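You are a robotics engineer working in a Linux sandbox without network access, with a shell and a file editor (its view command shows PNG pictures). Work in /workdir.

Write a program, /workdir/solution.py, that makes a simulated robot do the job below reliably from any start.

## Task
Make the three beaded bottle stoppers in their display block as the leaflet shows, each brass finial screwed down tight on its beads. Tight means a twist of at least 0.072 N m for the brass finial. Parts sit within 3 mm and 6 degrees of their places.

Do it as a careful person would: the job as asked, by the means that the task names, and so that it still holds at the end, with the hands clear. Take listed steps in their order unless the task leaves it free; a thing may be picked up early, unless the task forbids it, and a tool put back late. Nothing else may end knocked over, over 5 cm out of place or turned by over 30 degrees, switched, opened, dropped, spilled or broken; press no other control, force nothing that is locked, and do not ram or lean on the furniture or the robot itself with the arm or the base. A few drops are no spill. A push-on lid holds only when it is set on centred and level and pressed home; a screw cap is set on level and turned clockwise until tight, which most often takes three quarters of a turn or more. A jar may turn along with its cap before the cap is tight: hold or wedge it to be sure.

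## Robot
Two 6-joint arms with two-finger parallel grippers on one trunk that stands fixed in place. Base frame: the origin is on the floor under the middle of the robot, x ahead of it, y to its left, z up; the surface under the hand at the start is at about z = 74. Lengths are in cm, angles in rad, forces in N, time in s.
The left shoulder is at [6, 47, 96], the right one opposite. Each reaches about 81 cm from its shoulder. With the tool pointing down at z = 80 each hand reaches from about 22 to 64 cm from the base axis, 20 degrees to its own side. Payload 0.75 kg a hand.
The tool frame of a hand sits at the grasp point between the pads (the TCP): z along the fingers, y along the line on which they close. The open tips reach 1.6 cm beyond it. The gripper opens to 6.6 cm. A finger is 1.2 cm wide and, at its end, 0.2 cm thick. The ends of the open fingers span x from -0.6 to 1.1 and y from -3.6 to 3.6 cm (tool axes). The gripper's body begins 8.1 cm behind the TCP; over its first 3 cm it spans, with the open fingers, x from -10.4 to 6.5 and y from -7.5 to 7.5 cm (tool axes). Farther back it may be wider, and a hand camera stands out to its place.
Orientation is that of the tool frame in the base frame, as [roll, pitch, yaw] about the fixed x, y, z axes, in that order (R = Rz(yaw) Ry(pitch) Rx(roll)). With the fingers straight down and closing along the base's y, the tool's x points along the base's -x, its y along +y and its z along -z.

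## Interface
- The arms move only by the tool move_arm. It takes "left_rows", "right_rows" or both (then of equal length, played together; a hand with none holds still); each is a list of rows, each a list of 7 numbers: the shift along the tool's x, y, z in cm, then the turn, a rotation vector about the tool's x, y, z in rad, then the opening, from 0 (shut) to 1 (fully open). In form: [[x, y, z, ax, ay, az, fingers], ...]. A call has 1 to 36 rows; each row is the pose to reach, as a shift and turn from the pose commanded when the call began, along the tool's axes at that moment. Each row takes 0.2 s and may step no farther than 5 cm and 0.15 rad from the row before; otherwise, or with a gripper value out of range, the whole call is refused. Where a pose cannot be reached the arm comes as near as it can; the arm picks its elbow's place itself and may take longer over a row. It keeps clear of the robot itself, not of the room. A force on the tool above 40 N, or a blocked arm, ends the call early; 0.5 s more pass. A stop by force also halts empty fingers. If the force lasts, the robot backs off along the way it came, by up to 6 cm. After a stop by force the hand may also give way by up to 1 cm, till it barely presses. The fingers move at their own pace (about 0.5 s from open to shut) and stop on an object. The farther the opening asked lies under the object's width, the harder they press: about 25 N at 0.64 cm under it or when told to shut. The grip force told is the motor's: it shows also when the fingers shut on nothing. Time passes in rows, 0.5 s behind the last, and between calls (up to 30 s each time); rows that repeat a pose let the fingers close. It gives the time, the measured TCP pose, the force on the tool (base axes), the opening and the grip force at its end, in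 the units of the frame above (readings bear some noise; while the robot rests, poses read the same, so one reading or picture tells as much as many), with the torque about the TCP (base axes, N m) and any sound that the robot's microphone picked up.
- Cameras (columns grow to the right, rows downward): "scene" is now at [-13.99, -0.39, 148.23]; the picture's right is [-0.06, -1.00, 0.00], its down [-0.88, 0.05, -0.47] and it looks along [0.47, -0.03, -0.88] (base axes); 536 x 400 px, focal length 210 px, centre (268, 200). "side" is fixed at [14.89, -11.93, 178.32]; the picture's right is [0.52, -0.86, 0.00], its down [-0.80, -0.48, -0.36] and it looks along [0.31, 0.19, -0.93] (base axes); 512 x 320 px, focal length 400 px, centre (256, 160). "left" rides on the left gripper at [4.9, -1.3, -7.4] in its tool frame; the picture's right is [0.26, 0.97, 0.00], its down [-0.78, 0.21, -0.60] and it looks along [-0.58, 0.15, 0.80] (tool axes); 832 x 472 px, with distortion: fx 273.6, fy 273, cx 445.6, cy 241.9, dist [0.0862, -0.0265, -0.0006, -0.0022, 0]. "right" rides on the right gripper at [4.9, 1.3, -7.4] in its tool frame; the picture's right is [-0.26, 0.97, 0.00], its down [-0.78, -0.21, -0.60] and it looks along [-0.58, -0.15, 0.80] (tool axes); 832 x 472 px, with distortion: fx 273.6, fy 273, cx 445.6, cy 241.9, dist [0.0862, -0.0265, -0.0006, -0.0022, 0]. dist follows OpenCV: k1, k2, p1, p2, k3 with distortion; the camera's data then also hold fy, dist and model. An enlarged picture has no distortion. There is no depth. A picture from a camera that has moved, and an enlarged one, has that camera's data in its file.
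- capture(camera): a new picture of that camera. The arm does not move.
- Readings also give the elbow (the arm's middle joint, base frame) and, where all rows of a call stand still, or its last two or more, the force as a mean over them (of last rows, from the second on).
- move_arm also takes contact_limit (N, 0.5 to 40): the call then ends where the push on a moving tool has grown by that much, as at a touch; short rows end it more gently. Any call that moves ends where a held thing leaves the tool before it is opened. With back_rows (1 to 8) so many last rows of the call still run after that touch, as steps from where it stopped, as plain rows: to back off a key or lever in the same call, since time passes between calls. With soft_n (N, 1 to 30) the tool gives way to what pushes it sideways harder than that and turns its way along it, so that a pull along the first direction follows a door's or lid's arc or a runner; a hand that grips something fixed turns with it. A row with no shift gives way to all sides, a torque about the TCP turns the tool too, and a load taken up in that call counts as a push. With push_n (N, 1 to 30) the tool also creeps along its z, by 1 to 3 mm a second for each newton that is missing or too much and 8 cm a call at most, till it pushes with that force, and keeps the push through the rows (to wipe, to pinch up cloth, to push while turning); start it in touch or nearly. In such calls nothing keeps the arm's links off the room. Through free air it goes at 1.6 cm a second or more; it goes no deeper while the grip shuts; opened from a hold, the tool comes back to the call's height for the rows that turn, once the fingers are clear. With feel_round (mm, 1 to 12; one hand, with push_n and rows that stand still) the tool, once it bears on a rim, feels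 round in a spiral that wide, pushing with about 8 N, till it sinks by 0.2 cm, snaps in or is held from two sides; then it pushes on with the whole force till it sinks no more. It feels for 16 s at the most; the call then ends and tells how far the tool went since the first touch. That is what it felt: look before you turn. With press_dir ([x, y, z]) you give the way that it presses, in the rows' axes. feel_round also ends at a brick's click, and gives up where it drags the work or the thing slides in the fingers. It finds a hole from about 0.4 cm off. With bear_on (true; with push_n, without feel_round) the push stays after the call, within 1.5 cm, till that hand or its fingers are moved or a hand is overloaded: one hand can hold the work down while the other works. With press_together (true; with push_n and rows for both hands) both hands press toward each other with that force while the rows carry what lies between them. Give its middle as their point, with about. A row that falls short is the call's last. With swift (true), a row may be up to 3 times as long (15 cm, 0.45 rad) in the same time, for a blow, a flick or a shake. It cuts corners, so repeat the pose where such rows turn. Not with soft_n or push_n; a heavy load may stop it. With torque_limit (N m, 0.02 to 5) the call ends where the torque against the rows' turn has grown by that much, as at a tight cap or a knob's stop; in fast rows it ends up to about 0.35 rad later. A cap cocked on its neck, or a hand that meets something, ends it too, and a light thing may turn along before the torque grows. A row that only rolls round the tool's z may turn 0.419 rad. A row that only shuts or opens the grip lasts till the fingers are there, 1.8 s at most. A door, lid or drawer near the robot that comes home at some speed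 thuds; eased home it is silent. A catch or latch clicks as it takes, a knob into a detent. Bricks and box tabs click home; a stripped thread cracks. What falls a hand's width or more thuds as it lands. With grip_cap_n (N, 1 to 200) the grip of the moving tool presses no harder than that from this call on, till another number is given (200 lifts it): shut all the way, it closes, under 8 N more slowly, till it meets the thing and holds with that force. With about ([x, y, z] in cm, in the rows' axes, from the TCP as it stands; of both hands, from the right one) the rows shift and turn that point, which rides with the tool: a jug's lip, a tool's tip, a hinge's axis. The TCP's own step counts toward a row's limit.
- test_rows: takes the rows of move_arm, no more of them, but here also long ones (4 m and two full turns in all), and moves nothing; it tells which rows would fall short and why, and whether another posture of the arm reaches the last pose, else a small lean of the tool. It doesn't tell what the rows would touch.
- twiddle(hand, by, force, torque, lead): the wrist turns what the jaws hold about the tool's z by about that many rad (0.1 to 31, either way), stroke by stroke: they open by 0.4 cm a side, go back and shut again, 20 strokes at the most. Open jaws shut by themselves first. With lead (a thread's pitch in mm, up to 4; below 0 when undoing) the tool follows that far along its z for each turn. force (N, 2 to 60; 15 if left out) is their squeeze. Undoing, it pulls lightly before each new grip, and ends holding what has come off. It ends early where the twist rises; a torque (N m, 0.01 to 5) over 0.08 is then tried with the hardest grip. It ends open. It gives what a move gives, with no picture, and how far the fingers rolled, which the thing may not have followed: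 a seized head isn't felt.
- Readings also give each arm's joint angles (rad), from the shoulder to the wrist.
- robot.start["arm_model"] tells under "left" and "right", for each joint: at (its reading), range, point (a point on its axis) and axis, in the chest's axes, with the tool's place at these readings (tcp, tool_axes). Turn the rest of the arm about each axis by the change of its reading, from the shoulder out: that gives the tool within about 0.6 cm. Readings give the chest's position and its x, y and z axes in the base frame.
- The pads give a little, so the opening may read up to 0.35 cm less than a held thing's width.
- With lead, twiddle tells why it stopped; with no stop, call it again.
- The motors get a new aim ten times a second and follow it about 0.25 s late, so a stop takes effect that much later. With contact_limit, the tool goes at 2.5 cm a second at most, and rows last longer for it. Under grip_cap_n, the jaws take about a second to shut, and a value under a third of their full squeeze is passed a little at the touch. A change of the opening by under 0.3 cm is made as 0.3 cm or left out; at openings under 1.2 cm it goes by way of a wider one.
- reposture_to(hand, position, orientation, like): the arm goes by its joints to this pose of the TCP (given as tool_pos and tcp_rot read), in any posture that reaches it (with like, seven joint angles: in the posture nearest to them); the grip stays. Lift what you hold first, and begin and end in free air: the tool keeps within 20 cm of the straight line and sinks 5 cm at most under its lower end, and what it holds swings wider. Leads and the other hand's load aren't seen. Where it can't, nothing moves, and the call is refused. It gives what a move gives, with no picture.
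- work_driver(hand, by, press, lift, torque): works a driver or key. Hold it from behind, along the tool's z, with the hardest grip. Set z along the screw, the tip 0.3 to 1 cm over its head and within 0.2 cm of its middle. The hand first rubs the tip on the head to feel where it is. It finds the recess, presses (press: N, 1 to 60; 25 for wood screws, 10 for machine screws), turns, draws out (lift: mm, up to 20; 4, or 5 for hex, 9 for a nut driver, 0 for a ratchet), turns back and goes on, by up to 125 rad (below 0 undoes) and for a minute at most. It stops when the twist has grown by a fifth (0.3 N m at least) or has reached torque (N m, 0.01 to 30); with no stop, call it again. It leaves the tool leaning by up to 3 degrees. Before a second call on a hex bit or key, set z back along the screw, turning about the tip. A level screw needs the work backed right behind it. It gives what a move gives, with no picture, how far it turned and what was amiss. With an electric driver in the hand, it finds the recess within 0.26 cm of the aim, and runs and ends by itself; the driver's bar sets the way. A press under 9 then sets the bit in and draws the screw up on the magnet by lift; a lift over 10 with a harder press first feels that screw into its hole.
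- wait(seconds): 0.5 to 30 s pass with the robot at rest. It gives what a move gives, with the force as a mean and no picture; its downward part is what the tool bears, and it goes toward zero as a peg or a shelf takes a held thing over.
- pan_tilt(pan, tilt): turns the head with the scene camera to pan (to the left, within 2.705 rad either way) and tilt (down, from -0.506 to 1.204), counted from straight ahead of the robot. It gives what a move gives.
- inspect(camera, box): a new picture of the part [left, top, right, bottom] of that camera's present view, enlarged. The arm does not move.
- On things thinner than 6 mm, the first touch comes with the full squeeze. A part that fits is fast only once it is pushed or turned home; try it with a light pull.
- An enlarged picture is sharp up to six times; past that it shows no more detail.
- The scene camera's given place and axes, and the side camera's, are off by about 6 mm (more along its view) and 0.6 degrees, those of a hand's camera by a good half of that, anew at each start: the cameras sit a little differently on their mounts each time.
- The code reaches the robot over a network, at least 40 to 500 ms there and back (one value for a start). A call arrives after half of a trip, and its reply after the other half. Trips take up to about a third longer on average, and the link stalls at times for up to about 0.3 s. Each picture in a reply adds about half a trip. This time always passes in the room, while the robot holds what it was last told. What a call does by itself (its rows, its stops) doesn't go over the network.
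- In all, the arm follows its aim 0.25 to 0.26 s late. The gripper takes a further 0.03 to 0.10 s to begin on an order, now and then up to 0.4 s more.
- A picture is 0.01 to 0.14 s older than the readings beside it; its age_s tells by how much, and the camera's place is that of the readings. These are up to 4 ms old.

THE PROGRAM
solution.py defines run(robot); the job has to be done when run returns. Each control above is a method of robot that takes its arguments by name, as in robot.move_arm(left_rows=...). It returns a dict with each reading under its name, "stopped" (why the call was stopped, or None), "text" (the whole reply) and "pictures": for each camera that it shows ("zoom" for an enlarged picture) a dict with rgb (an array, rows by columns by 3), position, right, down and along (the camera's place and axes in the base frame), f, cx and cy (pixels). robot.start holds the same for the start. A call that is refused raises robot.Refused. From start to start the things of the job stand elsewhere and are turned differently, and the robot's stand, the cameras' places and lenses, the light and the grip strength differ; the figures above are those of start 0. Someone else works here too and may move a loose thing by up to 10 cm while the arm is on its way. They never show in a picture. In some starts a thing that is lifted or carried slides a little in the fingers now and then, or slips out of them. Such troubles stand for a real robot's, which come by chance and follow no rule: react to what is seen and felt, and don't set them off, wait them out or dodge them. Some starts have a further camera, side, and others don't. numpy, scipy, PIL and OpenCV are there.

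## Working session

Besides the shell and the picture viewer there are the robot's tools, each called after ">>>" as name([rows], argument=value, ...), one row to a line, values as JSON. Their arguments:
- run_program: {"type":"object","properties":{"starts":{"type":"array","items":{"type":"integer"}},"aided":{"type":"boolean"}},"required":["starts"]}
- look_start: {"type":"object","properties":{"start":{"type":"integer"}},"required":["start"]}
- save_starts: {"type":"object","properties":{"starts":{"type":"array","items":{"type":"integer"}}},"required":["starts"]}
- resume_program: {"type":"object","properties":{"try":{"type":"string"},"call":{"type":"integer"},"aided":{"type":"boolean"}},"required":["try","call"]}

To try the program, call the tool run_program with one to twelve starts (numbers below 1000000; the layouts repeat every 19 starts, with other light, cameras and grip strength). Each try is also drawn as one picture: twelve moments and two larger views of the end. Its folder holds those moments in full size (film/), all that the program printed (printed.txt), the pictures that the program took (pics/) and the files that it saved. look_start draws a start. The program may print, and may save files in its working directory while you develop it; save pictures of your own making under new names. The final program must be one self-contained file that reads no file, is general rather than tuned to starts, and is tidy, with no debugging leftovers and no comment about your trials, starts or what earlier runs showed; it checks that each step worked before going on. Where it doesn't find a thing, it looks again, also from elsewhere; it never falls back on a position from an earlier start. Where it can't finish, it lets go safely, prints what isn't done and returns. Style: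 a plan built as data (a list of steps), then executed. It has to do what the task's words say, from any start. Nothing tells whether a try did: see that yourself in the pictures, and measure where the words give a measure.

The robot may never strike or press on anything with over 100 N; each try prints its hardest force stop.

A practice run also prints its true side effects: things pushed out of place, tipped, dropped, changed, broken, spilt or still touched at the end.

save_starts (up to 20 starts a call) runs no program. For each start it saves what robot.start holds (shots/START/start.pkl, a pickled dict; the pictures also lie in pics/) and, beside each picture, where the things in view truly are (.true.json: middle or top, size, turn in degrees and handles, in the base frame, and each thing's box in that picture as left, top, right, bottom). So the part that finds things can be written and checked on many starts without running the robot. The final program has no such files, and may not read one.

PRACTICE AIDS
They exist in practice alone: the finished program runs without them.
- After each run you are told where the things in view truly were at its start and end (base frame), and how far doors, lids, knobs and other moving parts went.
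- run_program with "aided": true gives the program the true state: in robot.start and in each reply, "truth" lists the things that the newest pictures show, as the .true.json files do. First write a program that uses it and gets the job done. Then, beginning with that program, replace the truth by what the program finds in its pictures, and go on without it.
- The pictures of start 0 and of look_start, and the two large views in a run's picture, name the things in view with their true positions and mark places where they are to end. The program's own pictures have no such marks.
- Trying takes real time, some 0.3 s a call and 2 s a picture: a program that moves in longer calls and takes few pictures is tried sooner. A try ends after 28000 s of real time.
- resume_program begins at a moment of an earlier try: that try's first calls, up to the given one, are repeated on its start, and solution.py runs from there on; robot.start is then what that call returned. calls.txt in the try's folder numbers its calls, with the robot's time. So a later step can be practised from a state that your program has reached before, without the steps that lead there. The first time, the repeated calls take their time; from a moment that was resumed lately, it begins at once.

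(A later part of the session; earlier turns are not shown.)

```bash
cd /workdir; ls; ls src dev runs; cat src/a_base.py
```

```text
dev
pics
runs
shots
solution.py
src
start0
tools
dev:
base.py
cal10.pkl
cal3.pkl
cal4.pkl
d_rig.py
dv.py
e1.py
e10.py
e11.py
e12.py
e13.py
e14.py
e15.py
e16.py
e17.py
e2.py
e3.py
e4.py
e5.py
e6.py
e7.py
e8.py
e9.py
lib.py
mk.sh
p1_kin.py
p2_calib.py
sheet.py
t_cal.py
t_lag.py

runs:
002_start3
003_start0
004_start3
005_start10
005_start3
005_start4
006_start3
007_start3
008_start3
009_start3
010_start3
011_start3
012_start3
013_start3
014_start3
015_start3
016_start3
017_start3
018_start3
019_start3
020_start3
021_start0
021_start5

src:
a_base.py
b_calib.py
t_kin.py
"""Assemble three beaded bottle stoppers in their display block.

Lengths are in cm, angles in rad and forces in N, all in the robot's base frame.
"""
import itertools
from dataclasses import dataclass, field

import cv2
import numpy as np
from scipy.ndimage import gaussian_filter1d, maximum_filter1d
from scipy.optimize import linear_sum_assignment
from scipy.spatial import ConvexHull
from scipy.spatial.transform import Rotation

HANDS = ("left", "right")
EX, EY, UP = np.eye(3)
DEG = np.pi / 180
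FULL_OPEN = 6.6
TABLE_HEIGHT = 74.0


class Trouble(Exception):
    """A step did not go as planned."""


# ------------------------------------------------------------------ geometry

def norm(v):
    return np.linalg.norm(v, axis=-1)


def unit(v):
    return np.asarray(v, float) / np.maximum(norm(v), 1e-12)[..., None]


def spin(vector):
    """Rotation matrix of a rotation vector."""
    return cv2.Rodrigues(np.asarray(vector, float))[0]


def spin_of(matrix):
    """Rotation vector of a rotation matrix."""
    return Rotation.from_matrix(matrix).as_rotvec()


def about(axis, angles):
    """Rotation matrices about the base axis with that index."""
    i, j = (axis + 1) % 3, (axis + 2) % 3
    matrix = np.zeros(np.shape(angles) + (3, 3))
    matrix[..., axis, axis] = 1
    matrix[..., i, i] = matrix[..., j, j] = np.cos(angles)
    matrix[..., j, i] = np.sin(angles)
    matrix[..., i, j] = -np.sin(angles)
    return matrix


def angle_between(a, b):
    return np.arccos(np.clip(unit(a) @ unit(b), -1, 1))


def swing(a, b):
    """Shortest rotation that takes direction a to direction b."""
    return spin(unit(np.cross(a, b)) * angle_between(a, b))


def wrap(angle, period=2 * np.pi):
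    return (angle + period / 2) % period - period / 2


def level(heading):
    return np.array([np.cos(heading), np.sin(heading), 0.0])


def heading_of(v):
    return np.arctan2(v[1], v[0])


def aim(heading, lean):
    """Tool axes with level jaws, the fingers leaning from straight down toward a heading."""
    return about(2, heading) @ about(1, np.pi - lean)


@dataclass
class Pose:
    p: np.ndarray
    R: np.ndarray = field(default_factory=lambda: np.eye(3))

    def __matmul__(self, other):
        return Pose(self.p + self.R @ other.p, self.R @ other.R)

    @property
    def axis(self):
        return self.R[..., 2]

    def inverse(self):
        return Pose(-self.R.T @ self.p, self.R.T)

    def place(self, points):
        return np.asarray(points, float) @ self.R.T + self.p

    def local(self, points):
        return (np.asarray(points, float) - self.p) @ self.R

    def shifted(self, by):
        return Pose(self.p + by, self.R)

    def raised(self, height):
        return self.shifted(UP * height)

    def nudged(self, gap):
        """Turned on the spot and shifted, by a turn and a shift in base axes."""
        return Pose(self.p + gap[3:], spin(gap[:3]) @ self.R)

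    def gap_to(self, other):
        return np.r_[spin_of(other.R @ self.R.T), other.p - self.p]

    def toward(self, other, share):
        return self.nudged(share * self.gap_to(other))


# ---------------------------------------------------------------- kinematics

class Kinematics:
    """One arm: shoulder, elbow and a roll-bend-roll wrist, and how far it lies from its readings."""

    JOINTS = [0, 1, 3, 4, 5, 6]
    # Spread of the error terms: joint zeros, sag of four joints, camera turn and shift.
    ERROR_SPREAD = np.r_[[1.5 * DEG] * 3, [3 * DEG] * 3, [0.5 * DEG] * 4, [0.4 * DEG] * 3, [0.3] * 3]

    def __init__(self, model, chest):
        points = np.array(model["point"])[self.JOINTS] + chest
        mirror = np.sign(model["axis"][0][2])
        self.signs = np.array([mirror, 1, 1, mirror, 1, mirror])
        self.limits = np.sort(np.array(model["range"])[self.JOINTS] * self.signs[:, None])
        yaw, pitch = self.joints_of(model["at"])[:2]
        self.shoulder = points[1]
        self.upper = (points[2] - points[1]) @ about(2, yaw) @ about(1, pitch) * [1, 0, 1]
        self.fore, self.hand = norm(points[4] - points[2]), norm(np.array(model["tcp"]) + chest - points[4])
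        self.reach = norm(self.upper) + self.fore
        self.errors = np.zeros(len(self.ERROR_SPREAD))

    def joints_of(self, reading):
        return np.array(reading)[self.JOINTS] * self.signs

    def links(self, q):
        """Elbow, wrist and tool pose at one set of joint angles or at many."""
        q = np.asarray(q)
        heading = about(2, q[..., 0])
        forearm = heading @ about(1, q[..., 1] + q[..., 2])
        axes = forearm @ about(2, q[..., 3]) @ about(1, q[..., 4]) @ about(2, q[..., 5])
        elbow = self.shoulder + heading @ about(1, q[..., 1]) @ self.upper
        wrist = elbow + self.fore * forearm[..., 2]
        return elbow, wrist, Pose(wrist + self.hand * axes[..., 2], axes)

    def tool(self, q):
        return self.links(q)[2]

    def spare(self, pose):
        """How much farther the wrist could stretch than this pose needs."""
        return self.reach - norm(pose.p - self.hand * pose.axis - self.shoulder)

    def solutions(self, pose, margin=0.12):
        """The elbow-up joint angles that reach a pose, with the wrist bent either way."""
        wrist = pose.p - self.hand * pose.axis - self.shoulder
        span, upper = norm(wrist), norm(self.upper)
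        if not 10 < span < self.reach:
            return []
        slope = np.arctan2(norm(wrist[:2]), wrist[2])
        rise = np.arccos((upper ** 2 + span ** 2 - self.fore ** 2) / (2 * upper * span))
        drop = np.arccos((self.fore ** 2 + span ** 2 - upper ** 2) / (2 * self.fore * span))
        yaw, pitch = heading_of(wrist), slope - rise - np.arctan2(self.upper[0], self.upper[2])
        rest = (about(2, yaw) @ about(1, slope + drop)).T @ pose.R
        roll, twist = np.arctan2(rest[1, 2], rest[0, 2]), np.arctan2(rest[2, 1], -rest[2, 0])
        bend = np.arccos(np.clip(rest[2, 2], -1, 1))
        wrists = [(roll, bend, twist), (wrap(roll + np.pi), -bend, wrap(twist + np.pi))]
        found = [np.array([yaw, pitch, slope + drop - pitch, *angles]) for angles in wrists]
        return [q for q in found if np.all(q > self.limits[:, 0] + margin) and np.all(q < self.limits[:, 1] - margin)]

    def solve(self, pose, near, margin=0.12):
        """The solution nearest to the given angles, or None out of reach."""
        return min(self.solutions(pose, margin), key=lambda q: norm(q - near), default=None)

    def loads(self, q):
        """Gravity's torque on shoulder, elbow, forearm roll and wrist bend, in units of a usual load."""
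        elbow, wrist, tool = self.links(q)
        upper, fore, hand = elbow - self.shoulder, wrist - elbow, 8 * tool.axis
        across = about(2, q[0])[:, 1]
        bend_axis = spin(unit(fore) * q[3]) @ across
        levers = np.array([2.5 * upper + 1.5 * fore + hand, 1.5 * fore + hand, hand, hand])
        axes = np.array([across, across, unit(fore), bend_axis])
        return (axes[:, 1] * levers[:, 0] - axes[:, 0] * levers[:, 1]) / [70, 40, 8, 8]

    def bend(self, q, errors=None):
        """How far the true joint angles lie from these readings."""
        errors = self.errors if errors is None else errors
        return errors[:6] + np.r_[0, errors[6:10] * self.loads(q), 0]

    def reading_for(self, q):
        return q - self.bend(q - self.errors[:6])

    def true_camera(self, q, told, errors=None):
        errors = self.errors if errors is None else errors
        mount = self.tool(q).inverse() @ told @ Pose(errors[13:16], spin(errors[10:13]))
        return self.tool(q + self.bend(q, errors)) @ mount

    def lead(self, q, motion):
        """How far an aim must lie from the joints, against their sag and friction, to move them that way."""
        shoulder, elbow = self.loads(q)[:2]
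        sag = np.array([0, -0.5 - 14 * shoulder, -1 - 7 * elbow, 0, 0, 0])
        friction = np.array([1.5, 1 + 9.5 * abs(shoulder), 6.5 + 1.5 * abs(elbow), 3, 3, 3])
        return 1e-3 * (sag + friction * np.clip(motion / [0.001, 0.0015, 0.002, 0.003, 0.003, 0.003], -1, 1))


# ------------------------------------------------------------------- cameras

class View:
    """A picture with the camera that took it."""

    def __init__(self, picture, camera):
        self.camera, self.joints, self.screens = camera, None, []
        self.rgb = np.ascontiguousarray(picture["rgb"], np.uint8)
        axes = np.array([picture["right"], picture["down"], picture["along"]], float).T
        self.told = self.pose = Pose(np.array(picture["position"], float), spin(spin_of(axes)))
        self.focal = np.array([picture["f"], picture.get("fy", picture["f"])], float)
        self.centre = np.array([picture["cx"], picture["cy"]], float) - 0.5
        self.lens = np.array(picture.get("dist", np.zeros(5)), float)
        self.size = np.array(self.rgb.shape[1::-1])

    def project(self, points):
        local = self.pose.local(points)
        flat = local[..., :2] / np.maximum(local[..., 2:], 1e-3)
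        if self.lens.any():
            k1, k2, p1, p2, _ = self.lens
            x, y = flat[..., 0], flat[..., 1]
            r2 = np.minimum(x * x + y * y, 3.2)
            gain = 1 + k1 * r2 + k2 * r2 * r2
            flat = np.stack([x * gain + 2 * p1 * x * y + p2 * (r2 + 2 * x * x),
                             y * gain + 2 * p2 * x * y + p1 * (r2 + 2 * y * y)], -1)
        return flat * self.focal + self.centre

    def flat(self, pixels):
        """Pixels as points on the plane one unit ahead of the camera."""
        flat = (np.asarray(pixels, float).reshape(-1, 2) - self.centre) / self.focal
        if self.lens.any():
            flat = cv2.undistortPointsIter(flat[:, None], np.eye(3), self.lens, None, None, (3, 30, 1e-9))[:, 0]
        return flat

    def shows(self, points, margin=0):
        pixels = self.project(points)
        ahead = self.pose.local(points)[..., 2] > 1
        return ahead & np.all((pixels >= margin) & (pixels < self.size - 1 - margin), axis=-1)

    def scale_at(self, point):
        """Pixels per cm at that point."""
        return self.focal[0] / self.pose.local(point)[..., 2]


def meet(origins, rays):
    """The point nearest to all the rays."""
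    across = np.eye(3) - rays[:, :, None] * rays[:, None, :]
    return np.linalg.solve(across.sum(0) + 1e-9 * np.eye(3), np.einsum("nij,nj->i", across, origins))
```

```bash
cd /workdir; cat src/b_calib.py; cat src/t_kin.py; cat tools/truth.py; cat dev/sheet.py
```

```text
# --------------------------------------------------------------- calibration

def features_of(view):
    """Flat points and unit descriptors of a picture's features."""
    grey = cv2.cvtColor(view.rgb, cv2.COLOR_RGB2GRAY)
    grey = cv2.convertScaleAbs(grey, alpha=min(2.5, 220 / max(np.percentile(grey, 97), 1)))
    sift = cv2.SIFT_create(1200, contrastThreshold=0.02, enable_precise_upscale=True)
    keys, marks = sift.detectAndCompute(grey, None)
    if len(keys) < 10:
        return None
    return view.flat([key.pt for key in keys]), unit(np.sqrt(marks)).astype(np.float32)


def feature_tracks(views):
    """Image features that turn up in three or more views: lists of (view index, flat point)."""
    features, parent = [features_of(view) for view in views], {}

    def root(node):
        while parent.setdefault(node, node) != node:
            node = parent[node]
        return node

    for i, j in itertools.combinations([k for k, found in enumerate(features) if found], 2):
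        (flat_i, marks_i), (flat_j, marks_j) = features[i], features[j]
        likeness = marks_i @ marks_j.T
        rows, best = np.arange(len(flat_i)), likeness.argmax(1)
        first = likeness[rows, best]
        likeness[rows, best] = 0
        clear = 1 - first < 0.52 * (1 - likeness.max(1))
        if views[i].camera == views[j].camera:
            clear &= norm(flat_i - flat_j[best]) > 0.015
        pairs = np.c_[rows, best][clear]
        if len(pairs) < 14:
            continue
        _, fits = cv2.findEssentialMat(flat_i[pairs[:, 0]], flat_j[pairs[:, 1]], np.eye(3),
                                       cv2.RANSAC, 0.99, 0.003, 100)
        if fits is not None and fits.sum() >= 12:
            for a, b in pairs[fits.ravel() > 0]:
                parent[root((i, a))] = root((j, b))
    groups = {}
    for node in list(parent):
        groups.setdefault(root(node), []).append(node)
    return [[(i, features[i][0][k]) for i, k in group] for group in groups.values()
            if len(group) >= 3 and len({i for i, _ in group}) == len(group)]


def calibrate(views, kinematics):
    """Bundle adjustment of the arms' error terms. Gives the features' places and the views' support."""
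    points, seen = [], []
    for track in feature_tracks(views):
        origins = np.array([views[i].pose.p for i, _ in track])
        rays = unit([views[i].pose.R @ np.r_[flat, 1] for i, flat in track])
        point = meet(origins, rays)
        ranges = np.sum((point - origins) * rays, axis=1)
        if 10 < ranges.min() and ranges.max() < 150 and np.sum(unit(point - origins) * rays, axis=1).min() > 0.98:
            seen += [(i, len(points), *flat) for i, flat in track]
            points.append(point)
    if len(points) < 30:
        return np.zeros((0, 3)), np.zeros(len(views))
    points, seen = np.array(points), np.array(seen)
    cam, idx, flat = seen[:, 0].astype(int), seen[:, 1].astype(int), seen[:, 2:]
    count, terms = len(views), len(Kinematics.ERROR_SPREAD)
    first = {hand: k * terms for k, hand in enumerate(HANDS)}
    play = [np.r_[[0.06 * DEG] * 3, [0.04] * 3] if v.joints is not None else np.r_[[0.6 * DEG] * 3, [0.8] * 3]
            for v in views]
    spread = np.concatenate([Kinematics.ERROR_SPREAD] * 2 + play)
    state = np.r_[kinematics["left"].errors, kinematics["right"].errors, np.zeros(6 * count)]
    pixel = 0.3 / views[0].focal[0]
    for tolerance in [60, 30, 15, 10, 6, 4, 3, 2, 2, 2, 2, 2]:
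        chain = np.zeros((6 * count, len(state)))
        chain[:, 2 * terms:] = np.eye(6 * count)
        for i, view in enumerate(views):
            pose = view.told
            if view.joints is not None:
                arm, at = kinematics[view.camera], first[view.camera]
                errors = state[at:at + terms]
                pose = arm.true_camera(view.joints, view.told, errors)
                chain[6 * i:6 * i + 6, at:at + terms] = np.transpose(
                    [pose.gap_to(arm.true_camera(view.joints, view.told, errors + nudge)) / 1e-3
                     for nudge in 1e-3 * np.eye(terms)])
            view.pose = pose.nudged(state[2 * terms + 6 * i:][:6])
        axes = np.array([v.pose.R for v in views])[cam]
        offset = points[idx] - np.array([v.pose.p for v in views])[cam]
        local = np.einsum("ni,nij->nj", offset, axes)
        depth = np.maximum(local[:, 2:], 2.0)
        miss = (local[:, :2] / depth - flat) / pixel
        weight = 1 / np.sqrt(1 + (norm(miss) / tolerance) ** 2)
        by_point = axes.transpose(0, 2, 1)[:, :2] - (local[:, :2] / depth)[:, :, None] * axes[:, None, :, 2]
        by_point *= (weight / depth[:, 0] / pixel)[:, None, None]
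        by_camera = np.concatenate([np.cross(by_point, offset[:, None, :]), -by_point], axis=2)
        pull = miss * weight[:, None]
        point_block = np.tile(0.01 * np.eye(3), (len(points), 1, 1))
        point_pull, camera_pull = np.zeros((len(points), 3)), np.zeros((count, 6))
        camera_block, cross = np.zeros((count, 6, count, 6)), np.zeros((count, 6, len(points), 3))
        np.add.at(point_block, idx, np.einsum("nki,nkj->nij", by_point, by_point))
        np.add.at(point_pull, idx, np.einsum("nki,nk->ni", by_point, pull))
        np.add.at(camera_pull, cam, np.einsum("nki,nk->ni", by_camera, pull))
        for i in range(count):
            camera_block[i, :, i] = np.einsum("nki,nkj->ij", by_camera[cam == i], by_camera[cam == i])
        cross[cam, :, idx] = np.einsum("nki,nkj->nij", by_camera, by_point)
        point_inverse = np.linalg.inv(point_block)
        eased = np.einsum("cipj,pjk->cipk", cross, point_inverse).reshape(6 * count, -1)
        cross = cross.reshape(6 * count, -1)
        normal = chain.T @ (camera_block.reshape(6 * count, -1) - eased @ cross.T) @ chain + np.diag(spread ** -2)
        step = -np.linalg.solve(normal, chain.T @ (camera_pull.ravel() - eased @ point_pull.ravel())
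                                + state / spread ** 2)
        points -= np.einsum("pij,pj->pi", point_inverse, point_pull + (cross.T @ chain @ step).reshape(-1, 3))
        state += step
    for hand in HANDS:
        kinematics[hand].errors = state[first[hand]:first[hand] + terms].copy()
    good = norm(miss) < 3
    sure = np.bincount(idx, good, len(points)) >= 3
    DEBUG.update(state=state, cov=np.linalg.inv(normal), miss=miss, terms=terms)  #DEV
    return points[sure], np.bincount(cam, good, count)
DEBUG = {}  #DEV
exec(open('a_base.py').read()+open('b_calib.py').read())
import pickle,time
np.set_printoptions(precision=3,suppress=True,linewidth=200)
for s in (3,10,4):
    st=pickle.load(open(f'/workdir/shots/{s}/start.pkl','rb'))
    K={h:Kinematics(st['arm_model'][h],np.array(st['chest position'])) for h in HANDS}
    L=pickle.load(open(f'/workdir/runs/005_start{s}/log.pkl','rb')); V=[]; E=[]
    for l in L[1:]:
        h=l['cam']; v=View(l['pic'],h); r=l['read']
        T=Pose(np.array(r[h+'_tool_pos']),Rotation.from_euler('xyz',r[h+'_tcp_rot']).as_matrix())
        qr=K[h].joints_of(r[h+'_joint angles']); v.joints=K[h].solve(T,qr,-.1); V.append(v)
        E.append(np.r_[v.joints-qr,K[h].tool(v.joints).gap_to(T)])
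    print(abs(np.array(E)).max(0),K['left'].upper)
    t=time.time(); tr=feature_tracks(V); print('tracks',len(tr),time.time()-t)
    t=time.time(); pts,sup=calibrate(V,K); print(time.time()-t,len(pts),sup)
    old=pickle.load(open(f'/workdir/dev/cal{s}.pkl','rb'))
    for h in HANDS: print(np.degrees(K[h].errors[:13]),K[h].errors[13:]); print(np.degrees(old[h][:13]*np.r_[K[h].signs,np.ones(7)]),old[h][13:])
import json,glob,pickle
def truth(s):
    T={}
    for f in glob.glob(f'/workdir/shots/{s}/pics/*.true.json'):
        j=json.load(open(f))
        for t in j['things']:
            t=dict(t); t.pop('box',None)
            T[json.dumps(t)]=t
    return [T[k] for k in sorted(T)]
import sys,pickle,numpy as np
from PIL import Image,ImageDraw
def sheet(ims,out='/workdir/pics/a.png',cols=2,w=832,labels=None):
    ims=[Image.fromarray(i) if isinstance(i,np.ndarray) else i for i in ims]
    ims=[i.resize((w,int(i.height*w/i.width)),Image.LANCZOS) for i in ims]
    h=max(i.height for i in ims); W=Image.new('RGB',(w*cols,h*((len(ims)+cols-1)//cols)))
    for k,i in enumerate(ims):
        W.paste(i,((k%cols)*w,(k//cols)*h))
        if labels: ImageDraw.Draw(W).text(((k%cols)*w+3,(k//cols)*h+3),str(labels[k]),fill=(255,255,0))
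    W.save(out)
if __name__=='__main__':
    L=pickle.load(open(f'/workdir/runs/{sys.argv[1]}/log.pkl','rb'))
    idx=eval(sys.argv[2]) if len(sys.argv)>2 else range(len(L))
    cols=int(sys.argv[3]) if len(sys.argv)>3 else 2
    sheet([L[i]['pic']['rgb'] for i in idx],cols=cols,w=min(832,1664//cols),labels=[f"{i} {L[i]['tag']}" for i in idx])
```

```bash
cd /workdir; cat dev/d_rig.py; cat dev/e17.py; cat dev/mk.sh
```

```text
import pickle, time, os
np.set_printoptions(precision=2,suppress=True,linewidth=200)
class Rig:
    def __init__(s,robot):
        s.robot=robot; s.read={k:v for k,v in robot.start.items() if k!='pictures'}; s.log=[]
        chest=Pose(np.array([0,0,96.]),np.eye(3))
        s.kin={h:Kinematics(robot.start['arm_model'][h],chest) for h in HANDS}
        s.cmd={h:s.told(h) for h in HANDS}
        s.grip={h:(s.read[h+'_opening']/6.6 if s.read[h+'_finger_force']<3 else 0) for h in HANDS}
    def told(s,h):
        return Pose(np.array(s.read[h+'_tool_pos'],float),Rotation.from_euler('xyz',s.read[h+'_tcp_rot']).as_matrix())
    def q(s,h): return np.array(s.read[h+'_joint angles'])[Kinematics.JOINTS]
    def pose(s,h): return s.kin[h].distortion(s.q(h))@s.told(h)
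    def call(s,name,**k):
        o=getattr(s.robot,name)(**k)
        x=[l for l in o['text'].split('\n') if not l.startswith(('clock','left_','right_','left joints','right joints','chest','head','taken')) and 'has an f' not in l]
        if x: print('   >>',name,x)
        s.read.update({a:b for a,b in o.items() if a!='pictures'})
        return o
    def play(s,P,**k):
        N=max(len(v) for v in P.values())
        P={h:v+[v[-1]]*(N-len(v)) for h,v in P.items()}
        for i in range(0,N,36):
            a={}
            for h in P:
                c=s.cmd[h]
                a[h+'_rows']=[[*map(float,c.local(x.p)),*map(float,spin_of(c.R.T@x.R)),float(np.clip(s.grip[h],0,1))] for x in P[h][i:i+36]]
            o=s.call('move_arm',**a,**k)
            for h in P: s.cmd[h]=P[h][i:i+36][-1]
            if o['stopped']:
                print('STOP',o['stopped'])
                for h in P: s.cmd[h]=s.told(h)
                break
        return o
    def line(s,a,b,step=3.,turn=.12):
        g=a.gap_to(b); n=max(1,int(np.ceil(norm(g[3:])/step)),int(np.ceil(norm(g[:3])/turn)))
        return [a.toward(b,(i+1)/n) for i in range(n)]
    def go(s,goals,step=3.,turn=.12,hold=1,**k):
        P={}
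        for h,x in goals.items():
            r=s.kin[h].reading_for(x,s.q(h))
            assert r is not None,(h,x)
            P[h]=s.line(s.cmd[h],r,step,turn)+[r]*hold
        return s.play(P,**k)
    def travel(s,h,x,near=None,hold=2,**k):
        K=s.kin[h]; q0=K.solve(s.cmd[h],s.q(h)); near=q0 if near is None else np.array(near)
        r=K.reading_for(x,near); q1=K.solve(r,near); print('travel',q0,q1)
        for n in range(2,80):
            P=[K.chain(q0+(q1-q0)*t)[0] for t in np.linspace(0,1,n)]
            G=np.array([a.gap_to(c) for a,c in zip(P,P[1:])])
            if norm(G[:,3:]).max()<4 and norm(G[:,:3]).max()<.12 and abs(q1-q0).max()/n<.15: break
        print('  lowest',min(p.p[2] for p in P))
        return s.play({h:P[1:]+[r]*hold},**k)
    def show(s,h,name=None,near=None,tag=''):
        T=s.pose(h); r=s.read
        print(tag,'t',r['clock'],'tcp',T.p,'open',r[h+'_opening'],r[h+'_finger_force'],'F',r[h+'_force'],'T',r[h+'_wrist_torque'],r['stopped'] or '',{k:v for k,v in r.items() if 'sound' in k or 'hear' in k})
        if name:
            t=s.true(name,T.p if near is None else near)
            if t: print('     ',t['name'],t['centre'],'yaw',t['yaw'],'tilt',t['tilt'])
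    def jaws(s,h,w,n=3,**k):
        s.grip[h]=w/6.6
        return s.play({h:[s.cmd[h]]*n},**k)
    def settle(s,h,x,tol=.05,n=5,v=False):
        r=s.kin[h].reading_for(x,s.q(h))
        for i in range(n):
            g=s.told(h).gap_to(r)
            if v: print('   settle',np.degrees(g[:3]),g[3:])
            if norm(g[3:])<tol and norm(g[:3])<.3*DEG: break
            c=s.cmd[h]; c=Pose(c.p+g[3:],spin(g[:3])@c.R)
            s.play({h:[c,c]})
    def snap(s,cam,box=None,tag=None):
        o=s.call('capture',camera=cam) if box is None else s.call('inspect',camera=cam,box=[int(b) for b in box])
        pic=o['pictures'][cam if box is None else 'zoom']
        v=View(pic,cam,s.q(cam) if cam in HANDS else None)
        if cam in HANDS: v.pose=s.kin[cam].true_camera(v.joints,v.told)
        s.log.append(dict(tag=tag,cam=cam,pic=pic,read=dict(s.read),cmd={h:(c.p,c.R) for h,c in s.cmd.items()}))
        return v
    def save(s):
        pickle.dump(s.log,open('log.pkl','wb'))
    def true(s,name,near=None):
        T=[t for t in s.read['truth'] if name in t['name']]
        if near is not None: T.sort(key=lambda t:norm(np.array(t['centre'])-near))
        return T[0] if T else None
    def load(s,n):
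        for h,e in pickle.load(open(f'/workdir/dev/cal{n}.pkl','rb')).items(): s.kin[h].errors=e
    def zoom(s,h,X,span,tag=None):
        """enlarged picture about a point, span cm across the short side"""
        if h in HANDS:
            pic=s.robot.start['pictures'].get(h) or s.base[h]
            v=View(pic,h); 
            mount=MOUNT[h]
            v.pose=s.kin[h].true_camera(s.q(h),s.told(h)@mount)
        u=v.project(X); r=max(span*v.scale_at(X)/2,39.5)
        box=[u[0]-r*1.76,u[1]-r,u[0]+r*1.76,u[1]+r]
        box=np.clip(box,0,[832,472,832,472])
        return s.snap(h,box,tag)
def mount(sg):
    R=np.array([[.26*sg,.97,0],[-.78,.21*sg,-.6],[-.58,.15*sg,.8]]).T
    return Pose(np.array([4.9,-1.3*sg,-7.4]),spin(spin_of(R)))
MOUNT={'left':mount(1),'right':mount(-1)}
def PP(x,y,z,a,t): return Pose(np.array([x,y,z],float),aim(a*DEG,t*DEG))
def creep(b,h,x,n=6,rise=1.2,v=False):
    """come down onto pose x in steps, correcting by the readings"""
    K=b.kin[h]; bias=np.zeros(6)
    for i in range(n+1):
        t=K.reading_for(x.shifted(UP*rise*(1-i/n)),b.q(h))
        c=Pose(t.p+bias[3:],spin(bias[:3])@t.R)
        b.play({h:b.line(b.cmd[h],c,.5,.05)+[c]})
        g=b.told(h).gap_to(t); bias+=g*.6
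        if v: print('   creep',g[3:])
    return bias
def at(b,h,x,bias,**k):
    t=b.kin[h].reading_for(x,b.q(h)); c=Pose(t.p+bias[3:],spin(bias[:3])@t.R)
    step=k.pop('step',.15)
    return b.play({h:b.line(b.cmd[h],c,step,.05)+[c]},**k)
def grasp(c,a,t,depth=.95): 
    R=aim(a*DEG,t*DEG); return Pose(np.array(c)-R@np.array([.25,0,depth]),R)
OFF=np.array([-.25,.12,-.12])
def fetch(b,R,N,a,t,near=None,depth=.95):
    c=np.array(b.true(N,near)['centre'])+OFF
    G=grasp(c,a,t,depth)
    b.go({R:G.shifted([0,0,89-G.p[2]])}); b.jaws(R,3.8)
    b.go({R:G.shifted([0,0,3])},step=2); b.snap(R)
    c=np.array(b.true(N,c)['centre'])+OFF
    G=grasp(c,a,t,depth); b.go({R:G.shifted([0,0,1.5])},step=1)
    creep(b,R,G.shifted([0,0,.1]))
    b.jaws(R,0,5); b.show(R,N,tag='closed')
    off=b.pose(R).local(np.array(b.true(N,c)['centre'])+OFF)
    b.go({R:G.shifted([0,0,14])},step=2)
    return off
def rows(b,h,seq,**k):
    """seq: list of (read pose, opening cm)"""
    for i in range(0,len(seq),36):
        c=b.cmd[h]; part=seq[i:i+36]
        o=b.call('move_arm',**{h+'_rows':[[*map(float,c.local(x.p)),*map(float,spin_of(c.R.T@x.R)),float(w/6.6)] for x,w in part]},**k)
        b.cmd[h]=part[-1][0]; b.grip[h]=part[-1][1]/6.6
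        if o['stopped']:
            print('STOP',o['stopped']); b.cmd[h]=b.told(h); break
    return o
def run(robot):
    b=Rig(robot); rng=np.random.default_rng(1); D=[]
    t0=time.time()
    try:
        for h,sg in (('right',1),('left',-1)):
            o=b.call('reposture_to',hand=h,position=[25,-35*sg,100],orientation=[np.pi,0,np.pi])
            b.cmd[h]=Pose(np.array([25,-35*sg,100.]),aim(0,0))
            print(o['text'])
        for h,sg in (('right',1),('left',-1)):
            K=b.kin[h]
            for P in [PP(50,-3*sg,92,42*sg,30),PP(38,-8*sg,83,20*sg,30),PP(30,-40*sg,83,0,0),PP(45,-30*sg,84,0,-20)][:4 if sg>0 else 1]:
                for i in range(26):
                    s=0 if i==0 else rng.choice([.1,.3,1,2.5])
                    X=P if i==0 else Pose(X.p+np.clip(P.p+rng.uniform(-1,1,3)*2.5-X.p,-s,s),spin(rng.normal(size=3)*.02*s)@P.R)
                    q0=K.solve(b.told(h),b.q(h)); c0=K.solve(b.cmd[h],b.q(h)); hold=int(rng.integers(0,3))
                    o=b.play({h:b.line(b.cmd[h],X,3,.12)+[X]*hold})
                    r1=b.told(h)
                    if i%5==0: b.call('wait',seconds=1)
                    D.append(dict(h=h,q0=q0,c0=c0,c=K.solve(X,b.q(h)),q=K.solve(r1,b.q(h)),q2=K.solve(b.told(h),b.q(h)),qr=b.q(h),hold=hold,i=i,t=b.read['clock']))
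            b.go({h:Pose(np.array([25,-35*sg,100.]),aim(0,0))})
        print(time.time()-t0,len(D))
    finally:
        pickle.dump(D,open('lag.pkl','wb'))
cd /workdir/dev; cat p1_kin.py p2_calib.py d_rig.py > lib.py; cat lib.py $1 > ../solution.py
```

View /workdir/start0/pics/000_scene.png

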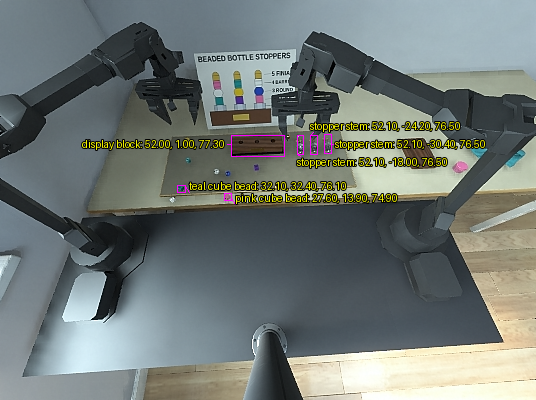

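```bash
cd /workdir; python3 dev/sheet.py 006_start3 "[0,1,3,4,5,6,7,8]" 2
```

```text
(no output)
```

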